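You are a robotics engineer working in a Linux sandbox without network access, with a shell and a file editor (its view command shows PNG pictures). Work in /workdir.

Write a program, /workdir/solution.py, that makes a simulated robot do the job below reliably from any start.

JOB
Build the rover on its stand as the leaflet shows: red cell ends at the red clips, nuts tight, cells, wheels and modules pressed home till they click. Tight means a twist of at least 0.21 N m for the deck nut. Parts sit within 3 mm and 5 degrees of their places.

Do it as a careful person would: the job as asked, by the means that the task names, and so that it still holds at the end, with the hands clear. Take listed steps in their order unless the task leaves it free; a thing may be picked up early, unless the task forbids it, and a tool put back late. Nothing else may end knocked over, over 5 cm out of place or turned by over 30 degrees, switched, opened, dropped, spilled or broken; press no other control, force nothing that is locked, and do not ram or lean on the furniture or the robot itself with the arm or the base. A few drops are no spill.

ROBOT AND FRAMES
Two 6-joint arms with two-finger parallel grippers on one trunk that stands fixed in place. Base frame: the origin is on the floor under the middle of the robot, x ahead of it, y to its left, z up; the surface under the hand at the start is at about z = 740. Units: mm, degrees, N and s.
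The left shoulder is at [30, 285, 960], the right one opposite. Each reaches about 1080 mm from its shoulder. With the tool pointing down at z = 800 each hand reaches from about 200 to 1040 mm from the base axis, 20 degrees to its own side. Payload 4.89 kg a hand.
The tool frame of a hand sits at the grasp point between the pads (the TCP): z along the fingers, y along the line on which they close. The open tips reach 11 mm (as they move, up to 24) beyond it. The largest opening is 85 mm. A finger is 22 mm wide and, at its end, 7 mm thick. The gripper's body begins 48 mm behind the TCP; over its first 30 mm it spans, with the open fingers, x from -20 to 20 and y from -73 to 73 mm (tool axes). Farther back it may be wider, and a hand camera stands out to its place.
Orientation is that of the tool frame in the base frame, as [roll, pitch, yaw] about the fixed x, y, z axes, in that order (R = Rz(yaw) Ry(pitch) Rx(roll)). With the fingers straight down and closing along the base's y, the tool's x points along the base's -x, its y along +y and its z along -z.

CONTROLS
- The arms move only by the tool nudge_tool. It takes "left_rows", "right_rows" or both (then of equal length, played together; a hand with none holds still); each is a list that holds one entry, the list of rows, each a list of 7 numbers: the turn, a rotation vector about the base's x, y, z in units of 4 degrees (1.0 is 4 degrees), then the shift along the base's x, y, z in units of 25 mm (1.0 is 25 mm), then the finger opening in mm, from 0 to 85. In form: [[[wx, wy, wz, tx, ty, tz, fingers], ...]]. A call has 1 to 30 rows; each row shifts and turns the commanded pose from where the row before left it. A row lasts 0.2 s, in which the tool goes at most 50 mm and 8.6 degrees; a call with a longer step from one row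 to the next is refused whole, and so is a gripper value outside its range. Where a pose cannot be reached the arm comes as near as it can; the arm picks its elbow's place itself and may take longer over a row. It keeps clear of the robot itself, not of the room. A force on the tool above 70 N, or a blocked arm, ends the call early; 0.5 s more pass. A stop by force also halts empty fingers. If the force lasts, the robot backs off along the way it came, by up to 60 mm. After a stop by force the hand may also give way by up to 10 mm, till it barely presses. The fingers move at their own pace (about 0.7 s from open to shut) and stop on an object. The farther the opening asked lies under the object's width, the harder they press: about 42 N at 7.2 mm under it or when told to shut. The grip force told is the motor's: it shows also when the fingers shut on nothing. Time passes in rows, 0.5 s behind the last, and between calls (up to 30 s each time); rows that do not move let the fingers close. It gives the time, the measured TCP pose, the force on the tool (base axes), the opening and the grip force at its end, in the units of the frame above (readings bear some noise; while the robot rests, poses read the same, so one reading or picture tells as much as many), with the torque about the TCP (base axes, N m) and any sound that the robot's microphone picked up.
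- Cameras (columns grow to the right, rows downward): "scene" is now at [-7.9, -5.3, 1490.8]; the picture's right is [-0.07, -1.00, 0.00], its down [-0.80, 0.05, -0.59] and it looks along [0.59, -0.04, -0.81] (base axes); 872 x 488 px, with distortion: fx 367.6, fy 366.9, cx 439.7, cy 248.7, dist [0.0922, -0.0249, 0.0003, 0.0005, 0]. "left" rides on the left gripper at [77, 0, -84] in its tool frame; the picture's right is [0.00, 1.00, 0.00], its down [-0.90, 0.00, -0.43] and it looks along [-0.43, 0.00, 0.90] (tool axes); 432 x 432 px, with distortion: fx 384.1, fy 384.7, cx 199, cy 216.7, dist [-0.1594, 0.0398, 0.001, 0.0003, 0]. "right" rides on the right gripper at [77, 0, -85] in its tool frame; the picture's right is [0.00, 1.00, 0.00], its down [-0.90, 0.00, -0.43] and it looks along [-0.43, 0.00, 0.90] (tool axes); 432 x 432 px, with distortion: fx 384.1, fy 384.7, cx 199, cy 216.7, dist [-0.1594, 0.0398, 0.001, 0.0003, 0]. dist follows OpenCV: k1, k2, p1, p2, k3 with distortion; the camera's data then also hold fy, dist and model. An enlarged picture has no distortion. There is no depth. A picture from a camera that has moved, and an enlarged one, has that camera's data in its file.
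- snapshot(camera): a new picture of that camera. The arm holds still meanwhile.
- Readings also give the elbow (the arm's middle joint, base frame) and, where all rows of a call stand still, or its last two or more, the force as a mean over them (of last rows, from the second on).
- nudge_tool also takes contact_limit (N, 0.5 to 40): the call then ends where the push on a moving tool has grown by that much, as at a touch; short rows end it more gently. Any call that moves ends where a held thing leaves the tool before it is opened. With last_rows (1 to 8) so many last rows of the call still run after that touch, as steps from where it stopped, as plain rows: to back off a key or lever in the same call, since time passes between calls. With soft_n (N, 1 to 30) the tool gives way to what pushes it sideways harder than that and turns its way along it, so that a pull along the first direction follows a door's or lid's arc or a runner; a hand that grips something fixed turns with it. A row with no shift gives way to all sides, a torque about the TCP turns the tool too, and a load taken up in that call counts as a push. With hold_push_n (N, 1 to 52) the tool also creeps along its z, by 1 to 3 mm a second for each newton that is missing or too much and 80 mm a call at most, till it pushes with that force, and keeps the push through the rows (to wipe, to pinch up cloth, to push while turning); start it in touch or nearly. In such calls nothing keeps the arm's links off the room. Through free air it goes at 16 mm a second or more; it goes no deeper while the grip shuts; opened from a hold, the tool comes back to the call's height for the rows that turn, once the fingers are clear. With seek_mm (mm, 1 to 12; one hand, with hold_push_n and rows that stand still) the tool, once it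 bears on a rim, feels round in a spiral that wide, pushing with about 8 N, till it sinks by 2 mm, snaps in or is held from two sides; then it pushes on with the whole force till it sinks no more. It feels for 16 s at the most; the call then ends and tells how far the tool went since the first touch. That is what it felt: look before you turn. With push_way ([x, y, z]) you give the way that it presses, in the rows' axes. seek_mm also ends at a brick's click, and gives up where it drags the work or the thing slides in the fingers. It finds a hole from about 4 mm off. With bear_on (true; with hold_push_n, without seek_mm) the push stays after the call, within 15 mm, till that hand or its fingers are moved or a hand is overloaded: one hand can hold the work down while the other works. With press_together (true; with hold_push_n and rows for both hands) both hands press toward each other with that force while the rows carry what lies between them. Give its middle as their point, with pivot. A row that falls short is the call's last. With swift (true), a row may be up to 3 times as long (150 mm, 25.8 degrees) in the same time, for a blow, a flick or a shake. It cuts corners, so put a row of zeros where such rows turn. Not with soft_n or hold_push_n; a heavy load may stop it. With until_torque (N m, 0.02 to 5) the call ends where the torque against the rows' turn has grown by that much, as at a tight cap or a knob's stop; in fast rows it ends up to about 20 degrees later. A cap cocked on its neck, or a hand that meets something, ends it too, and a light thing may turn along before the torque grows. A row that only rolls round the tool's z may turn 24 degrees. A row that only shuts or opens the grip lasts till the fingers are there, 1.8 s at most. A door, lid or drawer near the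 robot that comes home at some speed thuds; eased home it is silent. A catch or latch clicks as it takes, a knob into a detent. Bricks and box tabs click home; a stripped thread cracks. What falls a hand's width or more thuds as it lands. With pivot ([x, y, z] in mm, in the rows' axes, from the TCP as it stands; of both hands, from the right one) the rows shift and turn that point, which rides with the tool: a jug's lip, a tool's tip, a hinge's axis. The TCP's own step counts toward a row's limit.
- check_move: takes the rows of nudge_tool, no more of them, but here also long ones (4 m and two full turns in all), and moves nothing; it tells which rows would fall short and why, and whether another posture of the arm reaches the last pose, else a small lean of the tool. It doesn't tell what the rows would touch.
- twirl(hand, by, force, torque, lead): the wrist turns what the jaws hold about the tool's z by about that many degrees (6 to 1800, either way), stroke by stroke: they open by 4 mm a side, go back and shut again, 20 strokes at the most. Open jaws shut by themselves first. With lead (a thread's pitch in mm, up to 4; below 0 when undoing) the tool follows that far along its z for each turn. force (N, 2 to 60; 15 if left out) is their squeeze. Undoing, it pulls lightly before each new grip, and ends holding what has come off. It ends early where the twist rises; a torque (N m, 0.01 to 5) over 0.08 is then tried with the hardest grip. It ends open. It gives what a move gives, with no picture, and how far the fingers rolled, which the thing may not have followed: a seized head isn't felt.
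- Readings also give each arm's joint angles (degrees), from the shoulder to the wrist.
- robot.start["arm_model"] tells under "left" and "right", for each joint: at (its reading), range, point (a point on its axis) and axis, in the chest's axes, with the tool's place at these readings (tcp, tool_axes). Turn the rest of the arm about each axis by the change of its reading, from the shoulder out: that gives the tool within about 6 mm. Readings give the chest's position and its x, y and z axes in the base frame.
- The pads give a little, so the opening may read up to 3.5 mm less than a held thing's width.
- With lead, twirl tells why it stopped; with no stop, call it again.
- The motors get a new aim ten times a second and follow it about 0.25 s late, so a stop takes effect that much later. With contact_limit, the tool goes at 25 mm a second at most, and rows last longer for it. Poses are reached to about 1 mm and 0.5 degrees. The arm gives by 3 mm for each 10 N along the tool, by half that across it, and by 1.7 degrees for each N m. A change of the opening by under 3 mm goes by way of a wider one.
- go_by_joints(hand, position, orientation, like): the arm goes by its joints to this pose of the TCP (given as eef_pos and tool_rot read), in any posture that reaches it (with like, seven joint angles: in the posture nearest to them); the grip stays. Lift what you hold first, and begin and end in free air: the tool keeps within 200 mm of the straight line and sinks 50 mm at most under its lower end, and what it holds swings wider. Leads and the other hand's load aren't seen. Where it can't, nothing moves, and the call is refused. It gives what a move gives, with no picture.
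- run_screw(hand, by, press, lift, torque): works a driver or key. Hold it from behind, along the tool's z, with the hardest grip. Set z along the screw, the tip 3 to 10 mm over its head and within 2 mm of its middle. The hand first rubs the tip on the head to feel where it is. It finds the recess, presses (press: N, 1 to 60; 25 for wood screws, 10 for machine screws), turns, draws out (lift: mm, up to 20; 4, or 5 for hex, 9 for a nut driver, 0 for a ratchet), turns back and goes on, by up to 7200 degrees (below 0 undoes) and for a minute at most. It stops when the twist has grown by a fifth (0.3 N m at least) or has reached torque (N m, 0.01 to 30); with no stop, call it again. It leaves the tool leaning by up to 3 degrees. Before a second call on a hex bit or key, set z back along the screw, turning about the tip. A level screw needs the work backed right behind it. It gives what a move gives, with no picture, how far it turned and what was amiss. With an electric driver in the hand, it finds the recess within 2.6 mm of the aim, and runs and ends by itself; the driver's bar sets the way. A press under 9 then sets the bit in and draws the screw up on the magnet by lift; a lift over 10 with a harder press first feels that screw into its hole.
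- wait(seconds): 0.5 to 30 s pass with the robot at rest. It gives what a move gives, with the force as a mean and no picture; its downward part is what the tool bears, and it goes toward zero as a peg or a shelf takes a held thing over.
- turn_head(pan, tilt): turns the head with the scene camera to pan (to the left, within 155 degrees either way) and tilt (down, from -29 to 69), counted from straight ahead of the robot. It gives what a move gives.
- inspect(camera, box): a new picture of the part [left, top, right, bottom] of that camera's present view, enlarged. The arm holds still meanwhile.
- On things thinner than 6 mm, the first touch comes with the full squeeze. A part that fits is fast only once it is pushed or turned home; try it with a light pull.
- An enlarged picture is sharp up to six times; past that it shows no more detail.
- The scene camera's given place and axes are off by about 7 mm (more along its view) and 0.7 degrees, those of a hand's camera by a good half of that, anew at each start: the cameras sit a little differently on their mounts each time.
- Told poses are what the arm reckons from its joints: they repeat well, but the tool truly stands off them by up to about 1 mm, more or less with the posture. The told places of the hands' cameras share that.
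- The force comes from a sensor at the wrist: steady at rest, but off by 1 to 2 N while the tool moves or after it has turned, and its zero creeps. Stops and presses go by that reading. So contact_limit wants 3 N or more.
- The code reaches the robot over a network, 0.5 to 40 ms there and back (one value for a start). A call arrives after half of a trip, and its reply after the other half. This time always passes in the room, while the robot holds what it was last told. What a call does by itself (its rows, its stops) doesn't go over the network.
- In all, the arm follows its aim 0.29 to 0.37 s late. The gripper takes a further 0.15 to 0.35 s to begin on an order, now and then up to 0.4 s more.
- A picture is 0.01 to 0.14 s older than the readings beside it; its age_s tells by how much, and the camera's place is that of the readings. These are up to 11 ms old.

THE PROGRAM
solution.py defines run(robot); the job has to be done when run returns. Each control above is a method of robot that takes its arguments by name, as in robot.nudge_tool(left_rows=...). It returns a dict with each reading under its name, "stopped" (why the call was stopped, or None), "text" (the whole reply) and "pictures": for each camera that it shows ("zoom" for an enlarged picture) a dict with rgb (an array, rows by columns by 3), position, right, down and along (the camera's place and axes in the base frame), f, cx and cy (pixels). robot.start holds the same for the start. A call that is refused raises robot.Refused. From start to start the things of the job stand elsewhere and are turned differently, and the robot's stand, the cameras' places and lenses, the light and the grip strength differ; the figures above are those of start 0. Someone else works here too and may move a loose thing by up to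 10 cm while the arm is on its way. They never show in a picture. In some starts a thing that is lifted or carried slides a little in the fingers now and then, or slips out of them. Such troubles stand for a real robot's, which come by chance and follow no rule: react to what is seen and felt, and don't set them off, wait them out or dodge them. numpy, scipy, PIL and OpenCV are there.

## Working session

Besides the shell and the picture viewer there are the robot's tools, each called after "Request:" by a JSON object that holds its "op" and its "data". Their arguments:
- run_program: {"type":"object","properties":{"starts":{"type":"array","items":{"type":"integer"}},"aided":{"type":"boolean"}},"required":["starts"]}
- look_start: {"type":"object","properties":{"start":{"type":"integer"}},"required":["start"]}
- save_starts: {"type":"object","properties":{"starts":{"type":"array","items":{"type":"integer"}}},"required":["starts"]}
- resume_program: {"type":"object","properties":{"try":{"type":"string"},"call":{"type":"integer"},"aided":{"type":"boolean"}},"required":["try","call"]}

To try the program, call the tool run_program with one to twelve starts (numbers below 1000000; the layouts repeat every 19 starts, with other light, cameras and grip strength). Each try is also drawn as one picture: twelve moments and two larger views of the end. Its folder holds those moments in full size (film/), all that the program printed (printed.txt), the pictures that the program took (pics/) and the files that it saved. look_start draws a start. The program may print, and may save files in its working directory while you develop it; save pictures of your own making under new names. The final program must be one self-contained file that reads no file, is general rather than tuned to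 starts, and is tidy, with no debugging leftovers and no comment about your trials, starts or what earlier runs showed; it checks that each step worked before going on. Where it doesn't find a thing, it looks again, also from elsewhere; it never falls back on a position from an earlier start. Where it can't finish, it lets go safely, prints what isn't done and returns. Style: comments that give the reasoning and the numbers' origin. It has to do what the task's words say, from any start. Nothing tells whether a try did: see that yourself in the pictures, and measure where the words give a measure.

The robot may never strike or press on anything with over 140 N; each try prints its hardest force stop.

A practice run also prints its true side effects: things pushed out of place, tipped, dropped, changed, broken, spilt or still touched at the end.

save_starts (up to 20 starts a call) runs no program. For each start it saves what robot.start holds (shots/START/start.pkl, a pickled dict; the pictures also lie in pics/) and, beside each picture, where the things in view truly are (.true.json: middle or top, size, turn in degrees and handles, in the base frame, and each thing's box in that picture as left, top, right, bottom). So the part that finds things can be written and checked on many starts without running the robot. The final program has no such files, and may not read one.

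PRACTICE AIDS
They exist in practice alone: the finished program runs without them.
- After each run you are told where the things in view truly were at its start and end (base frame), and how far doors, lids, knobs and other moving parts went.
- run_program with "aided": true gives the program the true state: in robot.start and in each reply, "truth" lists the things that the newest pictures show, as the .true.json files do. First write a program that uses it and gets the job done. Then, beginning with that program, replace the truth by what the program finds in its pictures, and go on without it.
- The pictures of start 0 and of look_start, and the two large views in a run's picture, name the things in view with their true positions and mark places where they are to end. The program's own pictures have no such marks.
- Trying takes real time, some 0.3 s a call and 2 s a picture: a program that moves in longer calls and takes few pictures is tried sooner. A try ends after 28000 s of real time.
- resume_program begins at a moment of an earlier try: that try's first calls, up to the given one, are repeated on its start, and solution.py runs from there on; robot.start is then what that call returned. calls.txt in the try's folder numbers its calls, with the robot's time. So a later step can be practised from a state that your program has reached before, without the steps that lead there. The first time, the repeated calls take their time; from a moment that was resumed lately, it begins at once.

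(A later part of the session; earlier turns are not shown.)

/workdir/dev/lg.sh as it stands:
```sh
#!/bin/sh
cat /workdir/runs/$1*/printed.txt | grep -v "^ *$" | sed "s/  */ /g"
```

```bash
cd /workdir; cat src/30_bench.py src/50_plan.py
```

```text
# ---------------------------------------------------------------------------- what lies where

FAINT, LIKELY, SURE = 0.1, 0.2, 0.4     # scores of a fit from which a part is taken to be there


def calibrate(views, pose, guess, spread, reaches, slack=1):
    """Fit the chassis and the camera's seat on its mount together; give both and the worst match.

    The chassis is held to the guess within spread.  A hand's camera sits within about 0.5 degrees
    and 5 mm (more along its view) of where it is told to; slack multiplies that.
    """
    mount = inverse(views[0].told) @ views[0].pose
    stiffness = np.diag(1 / np.r_[spread, slack * np.array([0.5, 0.5, 0.5, 5, 5, 10])])
    for reach in reaches:
        rows = [(stiffness, stiffness @ np.r_[twist_between(pose, guess), twist_between(mount, np.eye(4))])]
        for view in views:
            outline = Outline(view, CHASSIS.at(pose), reach)
            by_chassis, shifts = outline.equations(pose, reach)
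            rows.append((np.hstack([by_chassis, -outline.equations(view.pose, reach)[0]]), shifts))
        step = np.linalg.lstsq(*(np.concatenate(r) for r in zip(*rows)), rcond=None)[0]
        pose, mount = twisted(pose, step[:6]), twisted(mount, step[6:])
        for view in views:
            view.pose = view.told @ mount
    return pose, mount, min(float(Outline(v, CHASSIS.at(pose), 1).agreement().mean()) for v in views)


def find_chassis(view):
    """The chassis' pose in a picture that shows all of it, and the match.  Its nose faces the robot."""
    found = [(np.eye(4), 0)]
    for pixel in blobs(view, PLATE, None)[:3]:
        spot = view.on_level(pixel, PLATE_HEIGHT) - 5 * EZ
        for slack in (60, 25):                          # its looks change with its place, so search again from the find
            for guess in [pose for pose in guesses(view, PLATE, spot, slack, None) if pose[0, 0] > 0][:1]:
                found.append(settle([view], PLATE, guess, None, (0.01, 0.01, 10, 20, 20, 0.01), (12, 8, 6, 4, 3, 2, 1.5)))
                spot = apply(found[-1][0], (*PLATE.middle[:2], -5))
        if found[-1][1] > 0.25:
            break
    return max(found, key=lambda f: f[1])


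def mat_gains(view, rover):
    """The white balance that gives the mat its known colour."""
    points = np.array([(x, y, MAT_Z) for x in range(-180, 150, 10) for y in range(-400, 400, 10) if abs(y) > 85])
    pixels = view.project(apply(rover, points))
    colours = sample(view.raw, pixels[view.inside(pixels)][None])[0] + 1.0
    gains = MAT_COLOUR / np.median(colours / colours.mean(1, keepdims=True), 0)
    return gains / gains.mean()


def find_leaflet(view, rover):
    """The leaflet's pose in the rover's frame, by the dark lines between its drawings."""
    dark = ramp(cv2.morphologyEx(view.hsv[..., 2], cv2.MORPH_BLACKHAT, np.ones((5, 5))), 0.02, 0.12)
    dark *= ramp(cv2.blur(view.likeness(WHITE), (9, 9)), 0.5, 0.8)          # lines on blank paper only
    grid = np.array([(0, y, z) for y in LEAFLET_COLUMNS for z in np.arange(5, 180, 12)]
                    + [(0, y, z) for z in LEAFLET_ROWS[:3] for y in np.arange(-200, 200, 12)], float)

    def pose(x, y, yaw):
        return frame((x, y, TABLE_Z), turn(EZ * yaw) @ turn(EY * LEAFLET_LEAN))

    best = (0, 210, 0, 0)
    for step, counts in ((5, (14, 45, 8)), (1.5, (4, 4, 4))):
        lines = cv2.GaussianBlur(dark, (0, 0), 0.5 * step * view.fineness())
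        xs, ys, yaws = (middle + np.arange(-n, n + 1) * size
                        for middle, n, size in zip(best[1:], counts, (step, step, 0.35 * step)))
        places, tops = np.array([(x, y, 0) for x in xs for y in ys]), []
        for yaw in yaws:
            pixels = view.project(apply(rover, apply(pose(0, 0, yaw), grid) + places[:, None]))
            scores = (sample(lines, pixels) * view.inside(pixels)).mean(1)
            tops.append((scores.max(), *places[scores.argmax(), :2], yaw))
        best = max(tops)
    return pose(*best[1:])


def gap(obstacles, kind, pose):
    """The least distance, up to 50 mm, between a part at that pose and the obstacles."""
    near = obstacles.near(apply(pose, kind.middle), kind.radius + 50)
    return float(near.distances(apply(pose, kind.skin)).min(initial=50))


def grazing(sight):
    """Whether a line of sight goes down at less than 35 degrees."""
    return angle_between(sight, -EZ) > 55


class Part:
    def __init__(self, kind, pose, score=0.0):
        self.kind, self.pose, self.score = kind, pose, score
        self.examined = False                           # whether a hand has had a close look at it

    def solid(self):
        return self.kind.solid.at(self.pose)

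    def middle(self):
        return apply(self.pose, self.kind.middle)

    def tipped(self):
        """How far it is from lying the usual way up."""
        return float(np.degrees(np.arccos(np.clip((self.pose @ self.kind.twins)[:, 2, 2].max(), -1, 1))))

    def merit(self):
        """The score, less if it lies on its side or its back: a bare back matches all too easily."""
        return self.score * (1, 0.8, 0.62)[round(self.tipped() / 90)]

    def overlaps(self, other):
        return np.linalg.norm(self.middle()[:2] - other.middle()[:2]) < min(self.kind.radius, 18) + 3


class Bench:
    """What is known to lie on the table."""

    def __init__(self, rover, leaflet):
        self.rover, self.leaflet = rover, leaflet
        self.loose, self.fitted = [], []                # fitted parts are kept in the rover's frame
        self.doubts = []                                # poor fits and last sightings of missing parts
        self.lost = []                                  # parts that a close look did not bear out

    def built(self):
        """The rover as far as it is built, in its own frame."""
        return CHASSIS + sum(part.solid() for part in self.fitted)

    def things(self, but=None):
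        fixed = (self.built() + STAND + LEAFLET.at(self.leaflet)).at(self.rover)
        return sum((part.solid() for part in self.loose if part is not but), fixed)

    def parts(self, kind):
        return [part for part in self.loose if part.kind is kind]

    def missing(self, kind):
        return kind.count - sum(part.kind is kind for part in self.loose + self.fitted)

    def lose(self, part):
        """Give up a part's place; the search for it starts there."""
        self.loose = [other for other in self.loose if other is not part]
        self.lost.append(part)
        self.doubts.append(Part(part.kind, part.pose, 1))

    def on_mat(self, point):
        """How far within the mat's border a point lies; below zero it is off the mat."""
        local = apply(inverse(self.rover @ MAT.poses[0]), point)
        return (MAT.halves[0] - np.abs(local))[..., :2].min(-1)

    def levels(self, view, kind, pixel):
        """The heights at which a part in that pixel may lie."""
        inside = self.on_mat(view.on_level(pixel, self.rover[2, 3] + MAT_Z + 5))
        levels = [MAT_Z + 8] * (kind is DECK) + [MAT_Z] * int(inside > -25) + [TABLE_Z] * int(inside < 15)
        if self.built().at(self.rover).cast(view.eye, view.rays(pixel[None]))[1][0] >= 0:
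            levels += [0] + [DECK_TOP for part in self.fitted if part.kind is DECK]
        return [self.rover[2, 3] + level for level in levels]

    def ground(self, view, part, others, slack):
        """The part moved along the line of sight till it rests on something, and fitted again.

        One picture tells distances poorly, but a part neither floats nor sinks into the floor or the rover.
        """
        pose, kind, ray = part.pose, part.kind, unit(part.middle() - view.eye)
        if part.middle()[2] > self.rover[2, 3]:
            raised, built = [pose] + [shifted(pose, -back * ray) for back in range(2, 13, 2)], self.built().at(self.rover)
            pose = next((one for one in raised if gap(built, kind, one) > -1), pose)
        for _ in range(3):
            drop = min(gap(FLOOR.at(self.rover), kind, pose), max(0, gap(others, kind, pose)))
            if abs(drop) > slack:
                pose = shifted(pose, ray * drop / max(0.3, -ray[2]))
        if pose is part.pose:
            return part
        return Part(kind, *settle([view], kind, pose, others, resting_spread(pose, kind, 1, 0.1), (2, 1.5, 1)))

    def detect(self, view, kind, pixel, others):
        """The best fit of such a part that takes in that pixel."""
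        found, slack = [Part(kind, np.eye(4))], max(12, 0.9 * kind.radius)
        for level in self.levels(view, kind, pixel):
            spot = view.on_level(pixel, level + 10) - 10 * EZ
            near = others.near(spot, kind.radius + slack + 60)
            for guess in guesses(view, kind, spot, slack, near):
                middle = apply(guess, kind.middle)
                # It may hang over the mat's border, or lie on the rover's clips.
                tilt = 10 if abs(self.on_mat(middle)) < kind.radius or level > self.rover[2, 3] - 1 else 1
                part = Part(kind, *settle([view], kind, guess, near, resting_spread(guess, kind, tilt, tilt / 4), (5, 4, 2.5, 1.5)))
                found.append(self.ground(view, part, near, 2.5) if part.score > FAINT else part)
        return max(found, key=Part.merit)

    def search(self, views):
        """Add the parts that are missing and that one of these views shows."""
        for kind in filter(self.missing, KINDS):
            found, others = [], self.things()
            for view in views:
                view.set_mat(MAT.at(self.rover))
                pixels, misses = blobs(view, kind, others), 0
                for pixel in pixels[self.on_mat(view.on_level(pixels, self.rover[2, 3] + MAT_Z)) > -200]:
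                    sure = [part for part in found if part.score > SURE]
                    if misses == 10 or len(sure) >= self.missing(kind) and misses:
                        break
                    if all(part.solid().cast(view.eye, view.rays(pixel[None]))[1][0] < 0 for part in sure):
                        part = self.detect(view, kind, pixel, others)
                        found = [other for other in found if not (other.overlaps(part) and other.merit() < part.merit())]
                        found += [part] * (not any(other.overlaps(part) for other in found))
                        misses += part.score < SURE
            for part in sorted(found, key=lambda p: -p.score):
                least = SURE if any(other.kind is kind and other.overlaps(part) for other in self.lost) else LIKELY
                if part.score > FAINT and self.things().distances(part.middle()[None]).min() > 3:
                    (self.loose if part.score > least and self.missing(kind) else self.doubts).append(part)

    def measure(self, view, part):
        """Measure a known part anew; give False, and give it up, if it should show there and doesn't."""
        kind, others = part.kind, self.things(but=part).near(part.middle(), 200)
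        if shown(view, kind, part.pose, others) < 0.3:
            return True
        view.set_mat(MAT.at(self.rover))
        fresh, found, view = self.detect(view, kind, view.project(part.middle()), others), [], view.lenient()
        # It most likely lies flat, but it may also lean on something.
        for pose, tilt, trust in ((fresh.pose, 0.7, 1.1), (fresh.pose, 12, 1), (part.pose, 12, 1)):
            reaches = (2, 1.5, 1, 0.7) if tilt < 1 else (5, 4, 3, 2, 1.5, 1, 0.7)
            one = Part(kind, *settle([view], kind, pose, others, resting_spread(pose, kind, tilt, tilt * 0.4), reaches))
            one = self.ground(view, one, others, 0.6) if one.score > FAINT else one
            found.append((one.merit() * trust, one))
        best = max(found, key=lambda f: f[0])[1]
        if best.score < LIKELY or others.distances(best.middle()[None]).min(initial=9) < -4:
            self.lose(part)
            return False
        # A grazing view tells distances poorly: it only moves a part that has plainly gone elsewhere.
        if not grazing(part.middle() - view.eye) or np.linalg.norm(best.middle() - part.middle()) > 5:
            part.pose, part.score, part.examined = best.pose, best.score, True
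        return True

    def follow_rover(self, views, others, reach):
        """Measure the rover anew, for it has play in its stand and the mat can slide; give it as seen, or None.

        Its height doesn't change, but a view from the side shows how far the arm errs in height there.
        """
        reaches = [r for r in (16, 12, 9, 6, 4, 2.5, 1.5, 1, 0.7) if r <= reach]
        spread = (0.01, 0.01, reach / 8, reach / 2, reach / 2, 1 if grazing(views[0].pose[:3, 2]) else 0.01)
        pose, match = fit(views, self.built(), self.rover, spread, reaches, STAND.at(self.rover) + others)
        if match < LIKELY:
            return None
        self.rover = shifted(pose, EZ * (self.rover[2, 3] - pose[2, 3]))
        return pose


# ------------------------------------------------------------------------------------ planning

HOVER = 40          # the hand takes its last look this far short of a grasp
PLAY = 7            # the fingers open by this much to let go
AWKWARD = 22        # a plan that costs more slants the hand in a tight spot
BARRED = 100        # a cost that rules a pose out


def clearance(obstacles, width, pose):
    """The least distance, up to 8 mm, between the hand at that pose and the obstacles."""
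    solid, skin = hand_model(round(width))
    obstacles = obstacles.at(inverse(pose))
    near = solid.distances(obstacles.poses[:, :3, 3]).min(0) < np.linalg.norm(obstacles.halves, axis=1) + 8
    return float(obstacles.only(near).distances(skin).min(initial=8))


def lean(pose):
    """How far the fingers point from straight down."""
    return np.degrees(np.arccos(np.clip(-pose[..., 2, 2], -1, 1)))


def turned(poses, other):
    """By how much these poses are turned against another."""
    return np.degrees(np.arccos(np.clip(((poses[..., :3, :3] * other[:3, :3]).sum((-2, -1)) - 1) / 2, -1, 1)))


def backed(pose, distance):
    """The hand drawn back along its fingers."""
    return shifted(pose, -distance * pose[:3, 2])


class Place:
    """Where a part is to go: its pose there, and the way by which it comes in.

    The part starts travel mm short of that pose, and slant is how far the fingers may point off
    the way.  Within catch mm of the pose it may be let go; without a catch it has to click.
    turns are the other poses that would do as well.
    """

    def __init__(self, kind, pose, travel, slant, catch=None, way=-EZ, turns=None):
        self.kind, self.pose, self.travel, self.slant, self.catch, self.way = kind, pose, travel, slant, catch, way
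        self.turns = np.array(kind.twins if turns is None else turns)

    def short(self, pose, distance):
        return shifted(pose, -distance * self.way)

    def at(self, rover):
        return Place(self.kind, rover @ self.pose, self.travel, self.slant, self.catch, rover[:3, :3] @ self.way, self.turns)


class Plan:
    """A way to take a part and set it in a place: the hand's poses at both ends."""

    def __init__(self, cost, arm, part, place, width, pick, opening, slide, put):
        self.cost, self.arm, self.part, self.place, self.width = cost, arm, part, place, width
        self.pick, self.opening, self.slide, self.put = pick, opening, slide, put
        self.hover = backed(pick, HOVER)
        self.turn = inverse(place.pose) @ put @ inverse(pick) @ part.pose      # which of the place's turns it is

    def fits(self, width):
        """Whether that reading of the opening means the part is held; the pads give up to 3.5 mm."""
        return -4.5 < width - self.width < 2.5


@functools.lru_cache(None)
def grasps(kind):
    """All different grasps of a kind as (cost, width, the hand's pose in the part's frame)."""
    found = {}
    for rank, (point, closing, width, most, least) in enumerate(kind.grips):
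        for side, angle in itertools.product((1, -1), range(0, 360, 15)):
            along = turn(closing * angle) @ (EX if closing[2] else -EZ)
            rotation = np.array([np.cross(side * closing, along), side * closing, along]).T
            # Gripping 6 mm off the pads' middle dodges a neighbour, or gets a tilted pad deeper.
            for offset, reach in itertools.product((0, 6, -6), np.arange(most, least - 0.1, -1.5)):
                pose = frame(point - rotation @ (offset, 0, fingertip(width) - reach), rotation)
                alike = min(tuple(twin.ravel()) for twin in np.round(kind.twins @ pose + 1e-6, 2))
                found.setdefault(alike, (1.5 * min(rank, 3) + abs(offset) / 5 + 0.6 * (most - reach), width, pose))
    return list(found.values())


def cheapest(poses, costs, judge):
    """(cost, pose, ...) for the best of these poses, or None; judge gives (added cost, ...) or None."""
    best = None
    for k in np.argsort(costs):
        if costs[k] >= (best[0] - 0.3 if best else BARRED):
            break
        verdict = judge(poses[k])
        if verdict and (best is None or costs[k] + verdict[0] < best[0]):
            best = (costs[k] + verdict[0], poses[k], *verdict[1:])
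    return best


class Planner:
    """Chooses the arm and the grasp with which a part gets to a place and nothing is hit.

    failed lists the (arm, pose) of grasps that came to nothing; their like is avoided.
    """

    def __init__(self, bench, part, failed=()):
        self.part, self.failed = part, failed
        self.floor, self.things = FLOOR.at(bench.rover), bench.things(but=part)
        self.known = {}

    def once(self, function, *arguments):
        """The function's result, worked out only the first time; the last argument is a pose."""
        key = (function.__name__, *arguments[:-1], arguments[-1].round(2).tobytes())
            self.known[key] = function(*arguments)

    def room(self, width, pose):
        """Clearance from things; the floor's height is well known, so 1.2 mm is ample there."""
        floor = clearance(self.floor, width, pose)
        return floor - 1.2 if floor < 1.2 else clearance(self.things, width, pose)

    def awkwardness(self, width, poses):
        """The costs of these poses at first sight: upright with the camera toward the robot is best."""
        tips = np.array([(x, y * (width / 2 + 3), fingertip(width), 1) for x in (-11, 11) for y in (-1, 1)])
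        corners = (poses @ tips.T)[:, :3].transpose(0, 2, 1).reshape(-1, 3)
        sunk = self.floor.distances(corners).min(0).reshape(-1, 4).min(1) < 1.2
        return np.where(sunk | (lean(poses) > 61), BARRED, (lean(poses) / 20) ** 2 + 0.3 * (1 + poses[:, 0, 0]))

    def reaches(self, arm, poses):
        joints = None
        for pose in poses:
            joints = arm.solve(pose, joints, 6)         # the way there needs some leeway
            if joints is None or not arm.clears(joints, self.floor + self.things, arm.other.parked):
                return False
        return True

    def slide(self, width, pose):
        """The shift along the floor that frees the part from under an overhang, or None."""
        shifts = [np.zeros(3)] + [turn(EZ * a) @ EX * far + 1.5 * EZ for far in (12, 25, 45) for a in range(0, 360, 45)]
        for margin, shift in itertools.product((3, 0.5), shifts):
            least = min(margin, self.once(self.gap, self.part.pose) - 0.3)
            way = [shift * share for share in (0.5, 1)] + [shift + EZ * z for z in range(4, 60, 4)]
            if (all(self.once(self.gap, shifted(self.part.pose, s)) > least for s in way)
                    and all(clearance(self.things, width, shifted(pose, s)) > 0.5 for s in way[::2])):
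                return shift
        return None

    def gap(self, pose):
        return gap(self.things, self.part.kind, pose)

    def approach(self, width, pose):
        """(cost, opening, slide) of coming in to grasp at that pose, or None."""
        options = []
        for spare in (16, 10, 6) if self.room(width, pose) >= 1 else ():
            opening = min(85, width + spare)
            way = [backed(pose, back) for back in (0, 12, 26, HOVER)]
            room = min(self.room(opening, at) for at in way + [shifted(way[-1], z * EZ) for z in (12, 25)])
            if room >= 1:
                options.append((0.3 * (16 - spare) + 1.5 * max(0, 5 - room), opening))
            if room >= 5:
                break
        slide = self.slide(width, pose) if options else None
        return None if slide is None else (*min(options), slide)

    def judge_pick(self, arm, width, pose):
        approach, hover = self.once(self.approach, width, pose), backed(pose, HOVER)
        if not approach or not self.reaches(arm, (pose, hover, shifted(pose, 90 * EZ))):
            return None
        eye, skin = (hover @ arm.camera)[:3, 3], apply(self.part.pose, self.part.kind.skin[::7])
        hidden = np.mean(self.things.cast(eye, unit(skin - eye))[0] < np.linalg.norm(skin - eye, axis=1) - 3)
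        tried = sum(other is arm and turned(pose, before) < 20 and np.linalg.norm(pose[:3, 3] - before[:3, 3]) < 25
                    for other, before in self.failed)
        return approach[0] + 6 * hidden + 4 * tried, *approach[1:]

    def entry(self, width, place, pose):
        """The clearance on the way in to a place, while letting go and on the way out."""
        room = 8
        for opening, at in ((width, pose), (width + PLAY, pose), (width + PLAY, backed(pose, 15)),
                            (width, place.short(pose, place.travel / 2)), (width, place.short(pose, place.travel))):
            room = min(room, self.room(opening, at)) if room >= 1 else room
        return room

    def judge_put(self, arm, width, place, pose):
        room, start, end = self.once(self.entry, width, place, pose), place.short(pose, place.travel), backed(pose, HOVER)
        # The hand comes from above, and afterwards it has to get up again.
        if room < 1 or not self.reaches(arm, (shifted(start, 60 * EZ), start, pose, end, shifted(end, 90 * EZ))):
            return None
        # A camera that looks along the way in sees the errors that matter, those across it.
        sight = unit(pose[:3, 3] - (pose @ arm.camera)[:3, 3])
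        return (max(0, 3 - room) + 8 * max(0, 0.7 - sight @ place.way),)

    def plan(self, place, arms, hovering=False):
        """The best plan, or None.  A hand that hovers over the part already is turned as little as may be."""
        kind, options, best = self.part.kind, [], None
        drops = (place.pose @ place.turns)[:, 2, 3] - place.pose[2, 3]
        for cost, width, grasp in grasps(kind):
            picks, puts = self.part.pose @ kind.twins @ grasp, place.pose @ place.turns @ grasp
            slanting = puts[:, :3, 2] @ place.way < np.cos(np.radians(place.slant + 1))
            if lean(picks).min() > 61 or slanting.all():
                continue
            pick_costs = self.awkwardness(width, picks) + (turned(picks, arms[0].pose) / 25 if hovering else 0)
            put_costs = self.awkwardness(width, puts) + BARRED * slanting + drops / 3
            for rank, arm in enumerate(arms):
                own = cost + 0.7 * rank + np.linalg.norm(self.part.middle()[:2] - arm.points[0, :2]) / 150
                options.append((own + pick_costs.min() + put_costs.min(), own, arm, width, grasp,
                                picks, pick_costs, puts, put_costs))
        for least, cost, arm, width, grasp, picks, pick_costs, puts, put_costs in sorted(options, key=lambda o: o[0]):
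            if least >= (0.85 * best.cost if best else BARRED):
                break
            if hand_model(round(width))[0].only(slice(2, None)).at(grasp).distances(kind.skin).min() < 0.5:
                continue
            pick = cheapest(picks, pick_costs, lambda pose: self.once(self.judge_pick, arm, width, pose))
            put = pick and cheapest(puts, put_costs, lambda pose: self.judge_put(arm, width, place, pose))
            if put and (best is None or cost + pick[0] + put[0] < best.cost):
                best = Plan(cost + pick[0] + put[0], arm, self.part, place, width, *pick[1:], put[1])
        return best
```

```bash
cd /workdir; cat src/00_head.py src/10_models.py; cat dev/debug.py dev/build.sh dev/fast.py
```

```text
"""Build the rover on its stand, step by step as the leaflet shows.

Every part is modelled as a few boxes and cylinders.  The same models serve to find a part in a
picture, to measure how it sits in the fingers, to choose a grasp that hits nothing and to check
that it is home.  The program first calibrates its cameras on the chassis and finds all parts.  Then,
part by part, it looks again, grasps, brings the part in by touch and checks it by its click, by a
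touch or by a look.  A part that slips or is moved is sought anew.

Lengths are in mm, angles in degrees, forces in N; poses are 4 x 4 matrices.
"""
import copy
import functools
import itertools

import cv2
import numpy as np
from scipy import fft
from scipy.spatial.transform import Rotation


# ---------------------------------------------------------------------------------- geometry

EX, EY, EZ = np.eye(3)


def unit(v):
    return v / np.maximum(np.linalg.norm(v, axis=-1, keepdims=True), 1e-12)


def turn(vector):
    """The rotation matrix of a rotation vector in degrees."""
    return cv2.Rodrigues(np.radians(np.asarray(vector, float)))[0]


def turn_vector(rotation):
    return Rotation.from_matrix(rotation).as_rotvec(degrees=True)


def angle_between(a, b):
    return float(np.degrees(np.arctan2(np.linalg.norm(np.cross(a, b)), np.dot(a, b))))


def swing(a, b):
    """The shortest rotation that takes direction a to direction b."""
    return turn(unit(np.cross(a, b)) * angle_between(a, b))


def frame(place=(0, 0, 0), rotation=np.eye(3)):
    pose = np.eye(4)
    pose[:3, :3], pose[:3, 3] = rotation, place
    return pose


def inverse(pose):
    return frame(-pose[:3, :3].T @ pose[:3, 3], pose[:3, :3].T)


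def apply(pose, points):
    points = np.asarray(points, float)
    return (pose[:3, :3] @ points.reshape(-1, 3).T + pose[:3, 3:]).T.reshape(points.shape)


def shifted(pose, shift):
    return frame(pose[:3, 3] + shift, pose[:3, :3])


def twisted(pose, twist):
    """The pose turned about its own origin and shifted; twist = (turn, shift) in its own axes."""
    return pose @ frame(twist[3:], turn(twist[:3]))


def twist_between(a, b):
    step = inverse(a) @ b
    return np.r_[turn_vector(step[:3, :3]), step[:3, 3]]


def ramp(x, low, high):
    """0 at low, 1 at high, straight in between (high may be the smaller one)."""
    return np.clip((x - low) / (high - low), 0, 1)


# Paints.  METAL mirrors its surroundings and a HOLE shows what lies behind, so neither has a
# colour of its own; HAND marks the gripper, which only hides things.
(BLUE, RED, ORANGE, YELLOW, GREEN, TEAL, PURPLE, BLACK, WHITE, WOOD,
 METAL, HOLE, HAND, NOTHING) = range(14)


BOX_EDGES = [(axis, np.insert(signs, axis, 0)) for axis in range(3) for signs in itertools.product((-1, 1), (-1, 1))]


class Solid:
    """A union of painted boxes and cylinders (a cylinder's axis is its own z)."""

    def __init__(self, poses, halves, rounds, paints):
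        self.poses, self.halves = np.array(poses, float), np.array(halves, float)
        self.rounds, self.paints = np.array(rounds, bool), np.array(paints, int)

    def __add__(self, other):
        if not isinstance(other, Solid):                # the zero of an empty sum
            return self
        return Solid(*(np.concatenate([a, b]) for a, b in zip(self.columns(), other.columns())))

    __radd__ = __add__

    def __len__(self):
        return len(self.paints)

    def columns(self):
        return self.poses, self.halves, self.rounds, self.paints

    def at(self, pose):
        return Solid(pose @ self.poses, self.halves, self.rounds, self.paints)

    def only(self, keep):
        return Solid(*(column[keep] for column in self.columns()))

    def local(self, vectors):
        """These vectors in each piece's own axes: an array of pieces x 3 x vectors."""
        axes = self.poses[:, :3, :3].transpose(0, 2, 1).reshape(-1, 3)
        return (np.float32(axes) @ np.float32(vectors).T).reshape(len(self), 3, len(vectors))

    def centres(self, origin):
        """Where each piece lies as seen from the origin, in its own axes."""
        return np.float32(self.poses[:, :3, :3].transpose(0, 2, 1) @ (self.poses[:, :3, 3] - origin)[..., None])

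    def distances(self, points):
        """Signed distance of each point (columns) from each piece (rows)."""
        local, r = self.local(points) - self.centres(0), self.rounds
        local[r, 0] = np.sqrt(local[r, 0] ** 2 + local[r, 1] ** 2)
        out = np.abs(local) - np.float32(self.halves)[..., None]
        out[r, 1] = -1e3
        return np.sqrt((np.maximum(out, 0) ** 2).sum(1)) + np.minimum(out.max(1), 0)

    def near(self, point, reach):
        return self.only(self.distances(np.array([point], float))[:, 0] < reach)

    def cast(self, eye, rays):
        """For each unit ray from the eye: how far it gets, and the piece it hits (-1: none)."""
        centre, way, r = self.centres(eye), self.local(rays), self.rounds
        way[np.abs(way) < 1e-7] = 1e-7
        halves = np.float32(self.halves)[..., None]
        middle, half = centre / way, halves / np.abs(way)       # where it is between each pair of faces
        (cx, cy), (wx, wy) = centre[r, :2].transpose(1, 0, 2), way[r, :2].transpose(1, 0, 2)
        square = wx * wx + wy * wy
        chord = (halves[r, 0] ** 2 - (cx * wy - cy * wx) ** 2 / square) / square
        middle[r, 0] = middle[r, 1] = (cx * wx + cy * wy) / square
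        half[r, 0] = half[r, 1] = np.sign(chord) * np.sqrt(np.abs(chord))
        enter, leave = (middle - half).max(1), (middle + half).min(1)
        enter[(enter >= leave) | (enter < 0)] = np.inf
        depth = enter.min(0)
        return depth, np.where(np.isfinite(depth), (enter == depth).argmax(0), -1)

    def edges(self, eye, gap):
        """Points a gap apart on all edges and outlines, their tangents and their pieces."""
        found = []
        for k, (pose, half, is_round, _) in enumerate(zip(*self.columns())):
            lines = []
            if is_round:
                angles = np.linspace(0, 2 * np.pi, max(12, int(2 * np.pi * half[0] / gap)), False)
                ring = np.stack([np.cos(angles), np.sin(angles), 0 * angles], 1)
                view = apply(inverse(pose), eye)
                for end in (-1, 1) if half[2] > 0.2 else (1,):
                    found.append((pose, k, ring * half[0] + EZ * end * half[2], ring[:, [1, 0, 2]] * (-1, 1, 0)))
                if np.hypot(*view[:2]) > half[0]:
                    for side in (-1, 1):
                        a = np.arctan2(view[1], view[0]) + side * np.arccos(half[0] / np.hypot(*view[:2]))
                        lines.append((2, half[0] * np.array([np.cos(a), np.sin(a), 0])))
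            else:
                lines = [(axis, half * signs) for axis, signs in BOX_EDGES]
            for axis, middle in lines:
                length = 2 * half[axis] - 1.4           # corners are rounded, so stay off them
                if length > 0:
                    count = int(length / gap) + 1
                    along = (np.arange(count) + 0.5 - count / 2) * length / count
                    way = np.tile(np.eye(3)[axis], (count, 1))
                    found.append((pose, k, middle + along[:, None] * way, way))
        return (np.concatenate([apply(pose, p) for pose, _, p, _ in found]),
                np.concatenate([t @ pose[:3, :3].T for pose, _, _, t in found]),
                np.concatenate([np.full(len(p), k) for _, k, p, _ in found]))

    def skin(self, gap):
        """Points about a gap apart all over the surface."""
        found = []
        for pose, half, is_round, _ in zip(*self.columns()):
            grid = np.stack(np.meshgrid(*(np.linspace(-1, 1, int(2 * h / gap) + 2) for h in half)), -1)
            grid = grid[np.abs(grid).max(-1) == 1]
            if is_round:
                grid[:, :2] = unit(grid[:, :2]) * np.abs(grid[:, :2]).max(1, keepdims=True)
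            found.append(apply(pose, grid * half))
        points = np.concatenate(found)
        return points[self.distances(points).min(0) > -0.5]


def box(x, y, z, paint):
    """A box from its three ranges; a single number stands for a range about zero."""
    low, high = np.array([(-r, r) if np.isscalar(r) else sorted(r) for r in (x, y, z)], float).T
    return Solid([frame((low + high) / 2)], [(high - low) / 2], [False], [paint])


def rod(start, end, radius, paint):
    start, end = np.array(start, float), np.array(end, float)
    way = unit(end - start)
    rotation = swing(EZ, way if way[2] >= 0 else -way)
    return Solid([frame((start + end) / 2, rotation)],
                 [(radius, radius, np.linalg.norm(end - start) / 2)], [True], [paint])


def post(z, radius, paint, x=0, y=0):
    return rod((x, y, z[0]), (x, y, z[1]), radius, paint)


# ------------------------------------------------------------------------------------ the kit
# All sizes were measured on the kit itself.  The rover's frame has its origin on top of the
# chassis plate, midway between the studs, with x to the rear and y to the left.  A part's own
# frame has the rover's axes once it is fitted.

MAT_Z, TABLE_Z = -31, -41
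PLATE_HEIGHT = 740 - TABLE_Z        # first guess, from the table's height; a touch settles it
STUD_X, CELL_X, POCKET_Y = 66, 22, 31.3
STUD_TOP, DECK_Z, DECK_TOP = 44, 20, 26
WALL = 9.8                          # the height of a pocket's walls, but for the low one under the shaft


def chassis_model():
    model = (box((-84, 95), 55, (-5, 0), BLUE) + box((-115, -84), 39.5, (-5, 0), BLUE)
             + box((-108.2, -102.2), 12, (0, 6.3), BLACK))
    for a, b in itertools.product((-1, 1), (-1, 1)):
        if a > 0:                                       # the nose's slanted sides
            model += box(17, (0, -b * 13), (-5, 0), BLUE).at(frame((-99.3, b * 47.4, 0), turn(EZ * b * 26)))
        model += box((a * CELL_X - 8.8, a * CELL_X + 8.8), (b * 33.4, b * 37), (0, 12.5), RED if b < 0 else BLACK)
        pocket = box(10.4, (-b * 21.2, -b * 18.4), (0, WALL), BLUE) + box(10.4, (b * 18.4, b * 21.2), (0, 5.8), BLUE)
        for c in (-1, 1):
            model += box((a * CELL_X + c * 9.6, a * CELL_X + c * 12.4), (b * 20.1, b * 25.9), (0, 8.5), BLACK)
            pocket += box((c * 10.4, c * 13.2), 21.2, (0, WALL), BLUE)
        model += pocket.at(frame((a * STUD_X, b * POCKET_Y, 0)))
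    for x in (-STUD_X, STUD_X):
        model += post((0, 20.5), 4, BLUE, x) + post((20.5, STUD_TOP - 1), 4, WHITE, x)
    return model


CHASSIS = chassis_model()
STAND = (box((-121, 101), 30, (MAT_Z, -5), WOOD) + box(20, 61.5, (MAT_Z, -5), WOOD)
         + box((-121, -115.5), 30, (-5, -1), WOOD) + box((95.5, 101), 30, (-5, -1), WOOD)
         + box(20, (55.5, 61.5), (-5, -1), WOOD) + box(20, (-61.5, -55.5), (-5, -1), WOOD))
# The mat is a loose board that carries the stand, and wooden strips for the cells and the deck.
# Walls and a shelf close in the table behind and at both ends.
MAT = box((-200, 160), 430, (TABLE_Z, MAT_Z), NOTHING)
FLOOR = (box(900, 1200, (TABLE_Z - 30, TABLE_Z), NOTHING) + MAT + box((500, 900), 1200, 2000, NOTHING)
         + sum(box(900, (side * 740, side * 1200), 2000, NOTHING) for side in (1, -1))
         + sum(box((x - 1.5, x + 1.5), (160, 200), (MAT_Z, MAT_Z + 3), WOOD) for x in (41, 59, 96, 114))
         + sum(box((68, 132), (y - 4, y + 4), (MAT_Z, MAT_Z + 8), WOOD) for y in (-235, -305)))
# The leaflet is an A3 board that leans back; its frame's origin is the middle of its foot.
LEAFLET = box((0, 5), 211, (0, 300), WHITE)
LEAFLET_LEAN, LEAFLET_COLUMNS, LEAFLET_ROWS = 30, (-202, -101, 0, 101, 202), (5, 95, 184.5, 272.5)


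def spins(axis, count):
    return [frame(rotation=turn(axis * 360 * k / count)) for k in range(count)]


def both_ends(z, radius, paint):
    return post((z - 0.02, z), radius, paint) + post((-z, 0.02 - z), radius, paint)


class Kind:
    """One kind of part.

    key is the paint that gives it away.  ups are its axes that may point up as it lies, the
    usual one first.  axis is the one it is round about, if any, and twins are the turns that
    leave it unchanged.  Each grip is (point, closing direction, width, and the most and the least
    that the fingertips may reach past the point), the best grip first.
    """

    def __init__(self, name, count, solid, key, ups, grips, axis=None, twins=(np.eye(4),)):
        self.name, self.count, self.solid, self.key = name, count, solid, key
        self.ups, self.grips, self.axis, self.twins = ups, grips, axis, np.array(twins)
        self.paints = np.unique(np.where(solid.paints == METAL, WHITE, solid.paints))
        self.ends_differ = len(twins) < 48
        self.skin = solid.skin(3)
        self.middle = (self.skin.min(0) + self.skin.max(0)) / 2
        self.radius = np.linalg.norm(self.skin - self.middle, axis=1).max()

    def resting(self, up, yaw, spot):
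        """The pose with that axis up, its middle over the spot and its lowest point level with it."""
        rotation = turn(EZ * yaw) @ (swing(up, EZ) if up[2] > -1 else turn(EX * 180))
        middle = rotation @ self.middle
        return frame(spot - np.array([middle[0], middle[1], (self.skin @ rotation[2]).min()]), rotation)


FLIPS = spins(EX, 2)
SPACER = Kind('spacer', 2, post((-9.95, 9.95), 8, WHITE) + both_ends(10, 4.4, HOLE), WHITE, (EZ, EX),
              [((0, 0, 5), EY, 16, 6, 3), ((0, 0, 0), EY, 16, 6, 2), ((0, 0, 0), EZ, 20, 6, 3)], EZ,
              [s @ f for f in FLIPS for s in spins(EZ, 24)])
NUT = Kind('nut', 2, post((-6.9, 6.9), 13.8, METAL) + both_ends(6.95, 13.8, WHITE) + both_ends(7, 4.35, HOLE),
           WHITE, (EZ, EX), [((0, 0, 2), EY, 28, 4, 0)], EZ, [s @ f for f in FLIPS for s in spins(EZ, 24)])
WHEEL = Kind('wheel', 4, post((-7, 7), 27.7, BLACK) + post((-7.9, 7.9), 24, BLACK)
             + both_ends(7.95, 20.3, WHITE) + both_ends(8, 3.2, HOLE), BLACK, (EZ, EX),
             [((0, 0, 0), EY, 56, 6, 0)], EZ, [s @ f for f in FLIPS for s in spins(EZ, 24)])
CELL = Kind('cell', 2, rod((0, -20, 0), (0, 32.2, 0), 9, GREEN) + rod((0, -32.2, 0), (0, -20, 0), 9, RED),
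            GREEN, (EZ,), [((0, y, 0), EX, 18, 6, 3) for y in (0, 7, -7, 20, -20)] + [((0, 0, 0), EY, 65, 6, 0)], EY, spins(EY, 24))
MOTOR = Kind('motor', 4, box(10, (-3, 18), 10, YELLOW) + box(9.5, (-18, -3), 9.5, METAL)
             + rod((0, 18, 0), (0, 39, 0), 2.9, METAL), YELLOW, (EZ, EY),
             [((0, 2, 4), EX, 20, 7, 2), ((0, 2, 4), EX, 20, 0, 0)], twins=spins(EY, 4))
LINE = Kind('line sensor', 1, box(7.5, 28, (0, 10.7), RED)
            + sum(box((-8.4, -3), (y - 3, y + 3), (2.5, 11.4), BLACK) for y in (-20, 0, 20)),
            RED, (EZ, EX, -EX, -EZ), [((0, 0, 6), EY, 56, 3, 0)] + [((0, y, 6), EX, 16, 3, 0) for y in (0, 18, -18)])
DECK = Kind('deck', 1, box(103, 27, (0, 5.6), ORANGE) + box((-97, -91), 9, (5.6, 12.2), BLACK)
            + box(16, 2.9, (5.6, 12.2), BLACK) + post((5.6, 12.2), 4, BLACK, 94)
            + sum(post((5.6, 5.65), 4.5, HOLE, x) for x in (-STUD_X, STUD_X)), ORANGE, (EZ,),
            [((x, 0, 3), EY, 54, 6, 1) for x in (0, 30, -30, 60, -60)])
BOARD = Kind('controller', 1, box(27.8, 21.8, (11, 13.5), GREEN) + box(21, 13, (0, 11), BLACK)
             + box(24, (16.2, 21.8), (13.5, 21), BLACK) + box(24, (-21.8, -16.2), (13.5, 21), BLACK)
             + box((-4, 12), 8, (13.5, 16), BLACK) + box((17.2, 28), 6.9, (13.5, 20), METAL)
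             + box((17.2, 28), 6.9, (20, 20.05), WHITE) + post((13.5, 17.5), 3.5, RED, -17.8),
             GREEN, (EZ, -EZ, EY, -EY), [((0, 0, 15), EY, 44, 8, 2), ((0, 0, 13), EX, 56, 6, 2)])
SONAR = Kind('sonar', 1, box((1, 5), 22.8, (11.5, 33.8), TEAL) + box(7.3, 15.9, (0, 10.7), BLACK)
             + sum(rod((-7.8, y, 23), (1, y, 23), 7.8, METAL) + rod((-7.85, y, 23), (-7.8, y, 23), 6.7, BLACK)
                   for y in (-13, 13)),
             TEAL, (EZ, -EX, EX), [((3, 0, 23), EY, 46, 8, -1), ((-1.4, 0, 23), EX, 13, 6, 2)])
BEACON = Kind('beacon', 1, post((0, 7.4), 7.8, BLACK) + post((7.4, 22), 8, PURPLE) + post((22, 24.3), 7.2, PURPLE)
              + post((24.3, 25.6), 5, PURPLE), PURPLE, (EZ, EX), [((0, 0, 14), EY, 16, 8, 2), ((0, 0, 12.8), EZ, 26, 6, 3)],
              EZ, spins(EZ, 24))
PLATE = Kind('chassis', 1, CHASSIS, BLUE, (EZ,), [])
# Parts with a telling colour come first: once found, they can't be taken for a plain one.
KINDS = (DECK, MOTOR, CELL, BOARD, LINE, SONAR, BEACON, WHEEL, NUT, SPACER)


def fingertip(width):
    """How far the tips reach past the TCP: they swing on 57.5 mm links, 11 mm when wide open."""
    return np.sqrt(57.5 ** 2 - (width / 2 - 5.7) ** 2) - 33.2


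def fingers(width):
    """The two fingers in the tool's frame; the first two pieces are their pads."""
    half, tip = width / 2, fingertip(width)

    def link(a, b, across):
        a, b = np.array([0, *a]), np.array([0, *b])
        return box(across, 6, np.linalg.norm(b - a) / 2 + 3, HAND).at(frame((a + b) / 2, swing(EZ, b - a)))

    pad = box(11, (half, half + 7.5), (tip - 37.5, tip), HAND)
    back = box(8.5, (half + 7.5, half + 13), (tip - 40, tip - 6), HAND)
    links = (link((half + 8, tip - 42), (half + 25, tip - 51), 14)
             + link((half + 25, tip - 51), (64 + width / 20, -72 - width / 7), 14)
             + link((half + 7, tip - 45), (13, -77), 19.5))
    return sum(piece + piece.at(frame(rotation=turn(EZ * 180))) for piece in (pad, back, links))


# The gripper's body, the wrist, the camera and the plug opposite it.
PALM = (box(18, 22, (-92, -50), HAND) + box(20, 42, (-92, -68), HAND) + post((-140, -88), 38, HAND)
        + post((-290, -140), 45, HAND) + box((30, 98), 17, (-125, -79), HAND) + box((-56, -30), 19, (-127, -78), HAND))


@functools.lru_cache(None)
def hand_model(width):
    """The whole hand at that opening, as a solid and as points on its surface."""
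    solid = fingers(width)
    return solid + PALM, np.concatenate([solid.only(slice(2)).skin(3.7), solid.only(slice(2, None)).skin(7), PALM.skin(16)])


# ======================= development hooks (not part of the final program)
import pickle, time, traceback, sys
np.set_printoptions(precision=2, suppress=True, linewidth=200, legacy='1.25')
_B, _views, _t0, _calls, _truth, _print = [None], [], time.time(), [0], [None], print
def log(*a):
    b = _B[0]
    _print(f'[{b.readings["time_s"]:.0f} {time.time()-_t0:.0f}s c{_calls[0]}]', *[round(x, 2) if isinstance(x, float) else x for x in a], flush=True)
_notes = []
def print(*a): log('PRINT', *a); _notes.append(' '.join(map(str, a))[:110])
def fmt(T): return f"{T[:3,3]} r{turn_vector(T[:3,:3])}"
def _extra(reply):
    return ' | '.join(x for x in reply['text'].split('\n') if x and not x.startswith(('left_','right_','chest','head','time_s','left j','right j','truth')))
_call = Arm.call
_goal = [None]
def call(self, control, **kw):
    r = _call(self, control, **kw); e = _extra(r)
    if e or r['stopped'] or 'hold_push_n' in kw:
        st = 'TOUCH' if 'as much as was asked' in str(r['stopped']) else str(r['stopped']).split('; the commanded')[0]
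        off = '' if _goal[0] is None else f'off {self.pose[:3,3] - _goal[0][:3,3]}'
        log('   ', control[:5], *[f'{k[:4]}={v}' for k, v in kw.items() if 'rows' not in k and k not in ('push_way', 'hand')], off, 'F', self.force, 'w', self.width, st, '::', e.replace(str(r['stopped']), '')[:300])
    return r
Arm.call = call
def _snap():
    b = _B[0].bench
    return b and dict(rover=b.rover, leaflet=b.leaflet, loose=[(p.kind.name, p.pose, p.score) for p in b.loose], fitted=[(p.kind.name, p.pose) for p in b.fitted])
def _keep(v, tag, **more):
    _views.append(dict(tag=tag, rgb=v.raw, told=v.told, pose=v.pose, f=v.f, centre=v.centre, before=_snap(), truth=_truth[0], **more))
    if tag == 'calibrate_hand' or len(_views) < 4: _views[-1]['view'] = v
    return v
_look = Arm.look
def look(self):
    return _keep(_look(self), sys._getframe(1).f_code.co_name, side=self.side, tool=self.pose, width=self.width, gains=self.gains, load=self.load and (self.load.kind.name, self.load.pose))
Arm.look = look
_zoom = Builder.zoom
Builder.zoom = lambda self, *a: _keep(_zoom(self, *a), 'scene', gains=self.scene_gains)
def _wrap(cls, name, show):
    f = getattr(cls, name)
    def g(self, *a, **k):
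        pre = show(self, a, None, None); t = time.time()
        r = f(self, *a, **k); show(self, a, (r, time.time() - t), pre); return r
    setattr(cls, name, g)
def _m(self, a, r, pre):
    if r is None: return a[1].pose
    log(f'  v{len(_views)-1} measure', a[1].kind.name, r[0], a[1].score, 'at', apply(inverse(self.rover), a[1].middle()).round(1), 'moved', (a[1].middle() - apply(pre, a[1].kind.middle)).round(1), 'tipped', a[1].tipped())
    _views[-1].setdefault('fits', []).append((a[1].kind.name, a[1].pose))
_wrap(Bench, 'measure', _m)
def _p(self, a, r, pre):
    if r is None: return
    P = r[0]; yaw = lambda T: round(np.degrees(np.arctan2(-T[1,0], -T[0,0])))
    log(f'  plan {self.part.kind.name} {r[1]:.1f}s', P and f'cost {P.cost:.1f} {P.arm.side} w{P.width} o{P.opening} lean {lean(P.pick):.0f}/{lean(P.put):.0f} yaw {yaw(P.pick)}/{yaw(P.put)} mid {apply(inverse(P.pick), self.part.middle()).round(0)} slide {P.slide.round(0)}')
_wrap(Planner, 'plan', _p)
def _s(self, a, r, pre):
    arm = a[0]
    if r is None: return arm.load.pose, self.bench.rover
    k = arm.load.kind
    log(f'  v{len(_views)-1} sight', k.name, 'w', arm.width, 'score', arm.load.score, 'load moved', (apply(arm.load.pose, k.middle) - apply(pre[0], k.middle)).round(2), 'turned', turn_vector(arm.load.pose[:3,:3] @ pre[0][:3,:3].T).round(1), 'rover', twist_between(pre[1], self.bench.rover)[2:5].round(2))
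    _views[-1]['fits'] = [(k.name, arm.pose @ arm.load.pose)]; _views[-1]['rover'] = self.bench.rover
_wrap(Builder, 'sight', _s)
def _i(self, a, r, pre):
    _goal[0] = a[2] if r is None else None
    if r: log('  insert', a[1].kind.name, r[0], 'off', a[0].pose[:3,3] - a[2][:3,3])
_wrap(Builder, 'insert', _i)
def _c(self, a, r, pre):
    if r is None: return
    seen, right = r[0]; t = twist_between(self.bench.rover @ a[1].pose, seen.pose)
    log(f'  v{len(_views)-1} inspect', seen.kind.name, right, seen.score, t.round(1)); _views[-1]['fits'] = [(seen.kind.name, seen.pose)]; _views[-1]['rover'] = self.bench.rover
_wrap(Builder, 'inspect', _c)
def _tr(self, a, r, pre):
    if r is None: return _calls[0]
    if _goal[0] is not None: log('    trim', _calls[0] - pre, 'calls, aim', a[0][:3,3] - _goal[0][:3,3], 'left', twist_between(a[0], self.pose))
_wrap(Arm, 'trim', _tr)
_wrap(Arm, 'probe', lambda self, a, r, pre: r and log('    probe aim', (a[0][:3,3] - _goal[0][:3,3]), 'short', r[0]))
_wrap(Builder, 'touch', lambda self, a, r, pre: r and log('  touch rise', r[0]))
_wrap(Builder, 'mount', lambda self, a, r, pre: r or log('====', a[0].kind.name))
_cal = calibrate
def calibrate(*a, **k):
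    r = _cal(*a, **k); log('  calibrate', len(a[0]), fmt(r[0]), 'mount', fmt(r[1]), r[2]); return r
def _f(self, a, r, pre):
    if r is None: return len(self.loose)
    missing = [k.name for k in KINDS if self.missing(k)]
    if missing or self.loose[pre:]:
        log(f'  v{len(_views)-1} search {r[1]:.1f}s', *[f'{p.kind.name} {p.score:.2f}{apply(inverse(self.rover), p.middle()).round().astype(int)}' + ('T' if p.tipped() > 45 else '') for p in self.loose[pre:]], 'MISSING', missing)
        _views[-1].setdefault('fits', []).extend((p.kind.name, p.pose) for p in self.loose[pre:])
_wrap(Bench, 'search', _f)
_init = Builder.__init__
def init(self, robot):
    class Counting:
        def __getattr__(s, name):
            x = getattr(robot, name)
            if not callable(x) or name == 'Refused': return x
            def f(**k):
                _calls[0] += 1; r = x(**k); _truth[0] = r.get('truth'); return r
            return f
    _B[0] = self; _init(self, Counting())
Builder.__init__ = init
_run = run
def run(robot):
    try:
        _run(robot)
        if _B[0].bench: _B[0].zoom(_B[0].bench.rover[:3, 3], (-125, 110), (-90, 90), (-20, 60))
    except Exception: traceback.print_exc(file=sys.stdout); _notes.append(traceback.format_exc()[-300:])
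    for d in _views:
        if 'view' in d: d['pose'] = d.pop('view').pose
    pickle.dump(_views, open('views.pkl', 'wb'))
    log('end')
    _print(' ' * 3000); _print(*_notes[-8:], sep='\n')
#!/bin/sh
cd /workdir
cat src/*.py > solution.py
[ "$1" = final ] || cat dev/debug.py $@ >> solution.py
python3 -c "import ast;ast.parse(open('solution.py').read())"

# dev: no twirling
def _tighten(self, arm, nut): self.let_go(arm)
Builder.tighten = _tighten
```

```bash
cd /workdir; ls runs/025_start35; sh dev/lg.sh 025_start35 | grep -n "PRINT" | cut -c1-220 | head -70
```

```text
calls.txt
film
film.png
pics
printed.txt
solution.py
views.pkl
27:[112 258s c48] PRINT spacer fitted at 112 s
33:[139 300s c60] PRINT spacer: STAGED DROP at [-84. -28. 58.] 
43:[182 390s c82] PRINT spacer fitted at 182 s
55:[218 478s c100] PRINT cell fitted at 218 s
69:[260 583s c125] PRINT cell fitted at 260 s
76:[280 625s c136] PRINT line sensor: STAGED DROP at [-45. -65. 95.] tipped
96:[306 673s c148] PRINT line sensor: the line sensor cannot be grasped as it lies
117:[366 787s c175] PRINT line sensor: the left arm was stopped: stopped in row 2 (left hand): the held thing left the tool; the commanded pose is now the measured one
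127:[404 866s c196] PRINT line sensor fitted at 404 s
139:[454 961s c221] PRINT motor: STAGED DROP at [66. 42. 30.] 
162:[542 1130s c260] PRINT motor fitted at 542 s
168:[559 1161s c270] PRINT motor: STAGED DROP at [-94. 90. 61.] 
184:[606 1254s c298] PRINT motor fitted at 606 s
221:[701 1454s c349] PRINT motor fitted at 701 s
275:[803 1655s c414] PRINT motor fitted at 803 s
280:[828 1691s c424] PRINT deck: STAGED DROP at [ 1. 0. 57.] 
304:[958 1885s c477] PRINT deck fitted at 958 s
309:[985 1919s c490] PRINT nut: STAGED DROP at [67. 0. 56.] 
315:[1020 1991s c509] PRINT nut: the rover is not where it was
318:[1029 2027s c513] PRINT nut: the right arm was stopped: stopped in row 2 (right hand): the force on the tool changed by as much as was asked; the commanded pose now lies on the row's line, as far along as the tool go
320:[1035 2040s c517] PRINT nut: the right arm was stopped: stopped in row 2 (right hand): the force on the tool changed by as much as was asked; the commanded pose now lies on the row's line, as far along as the tool go
322:[1040 2051s c521] PRINT nut: the right arm was stopped: stopped in row 2 (right hand): the force on the tool changed by as much as was asked; the commanded pose now lies on the row's line, as far along as the tool go
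324:[1046 2064s c525] PRINT nut: the right arm was stopped: stopped in row 2 (right hand): the force on the tool changed by as much as was asked; the commanded pose now lies on the row's line, as far along as the tool go
326:[1051 2077s c529] PRINT nut: the right arm was stopped: stopped in row 2 (right hand): the force on the tool changed by as much as was asked; the commanded pose now lies on the row's line, as far along as the tool go
328:[1056 2093s c533] PRINT nut: the right arm was stopped: stopped in row 2 (right hand): the force on the tool changed by as much as was asked; the commanded pose now lies on the row's line, as far along as the tool go
329:[1056 2093s c533] PRINT FAILED no nut could be fitted
331:[1062 2106s c537] PRINT Giving up: the right arm was stopped: stopped in row 2 (right hand): the force on the tool changed by as much as was asked; the commanded pose now lies on the row's line, as far along as the t
333:[1067 2121s c541] PRINT While clearing the hands: the right arm was stopped: stopped in row 2 (right hand): the force on the tool changed by as much as was asked; the commanded pose now lies on the row's line, as far
```

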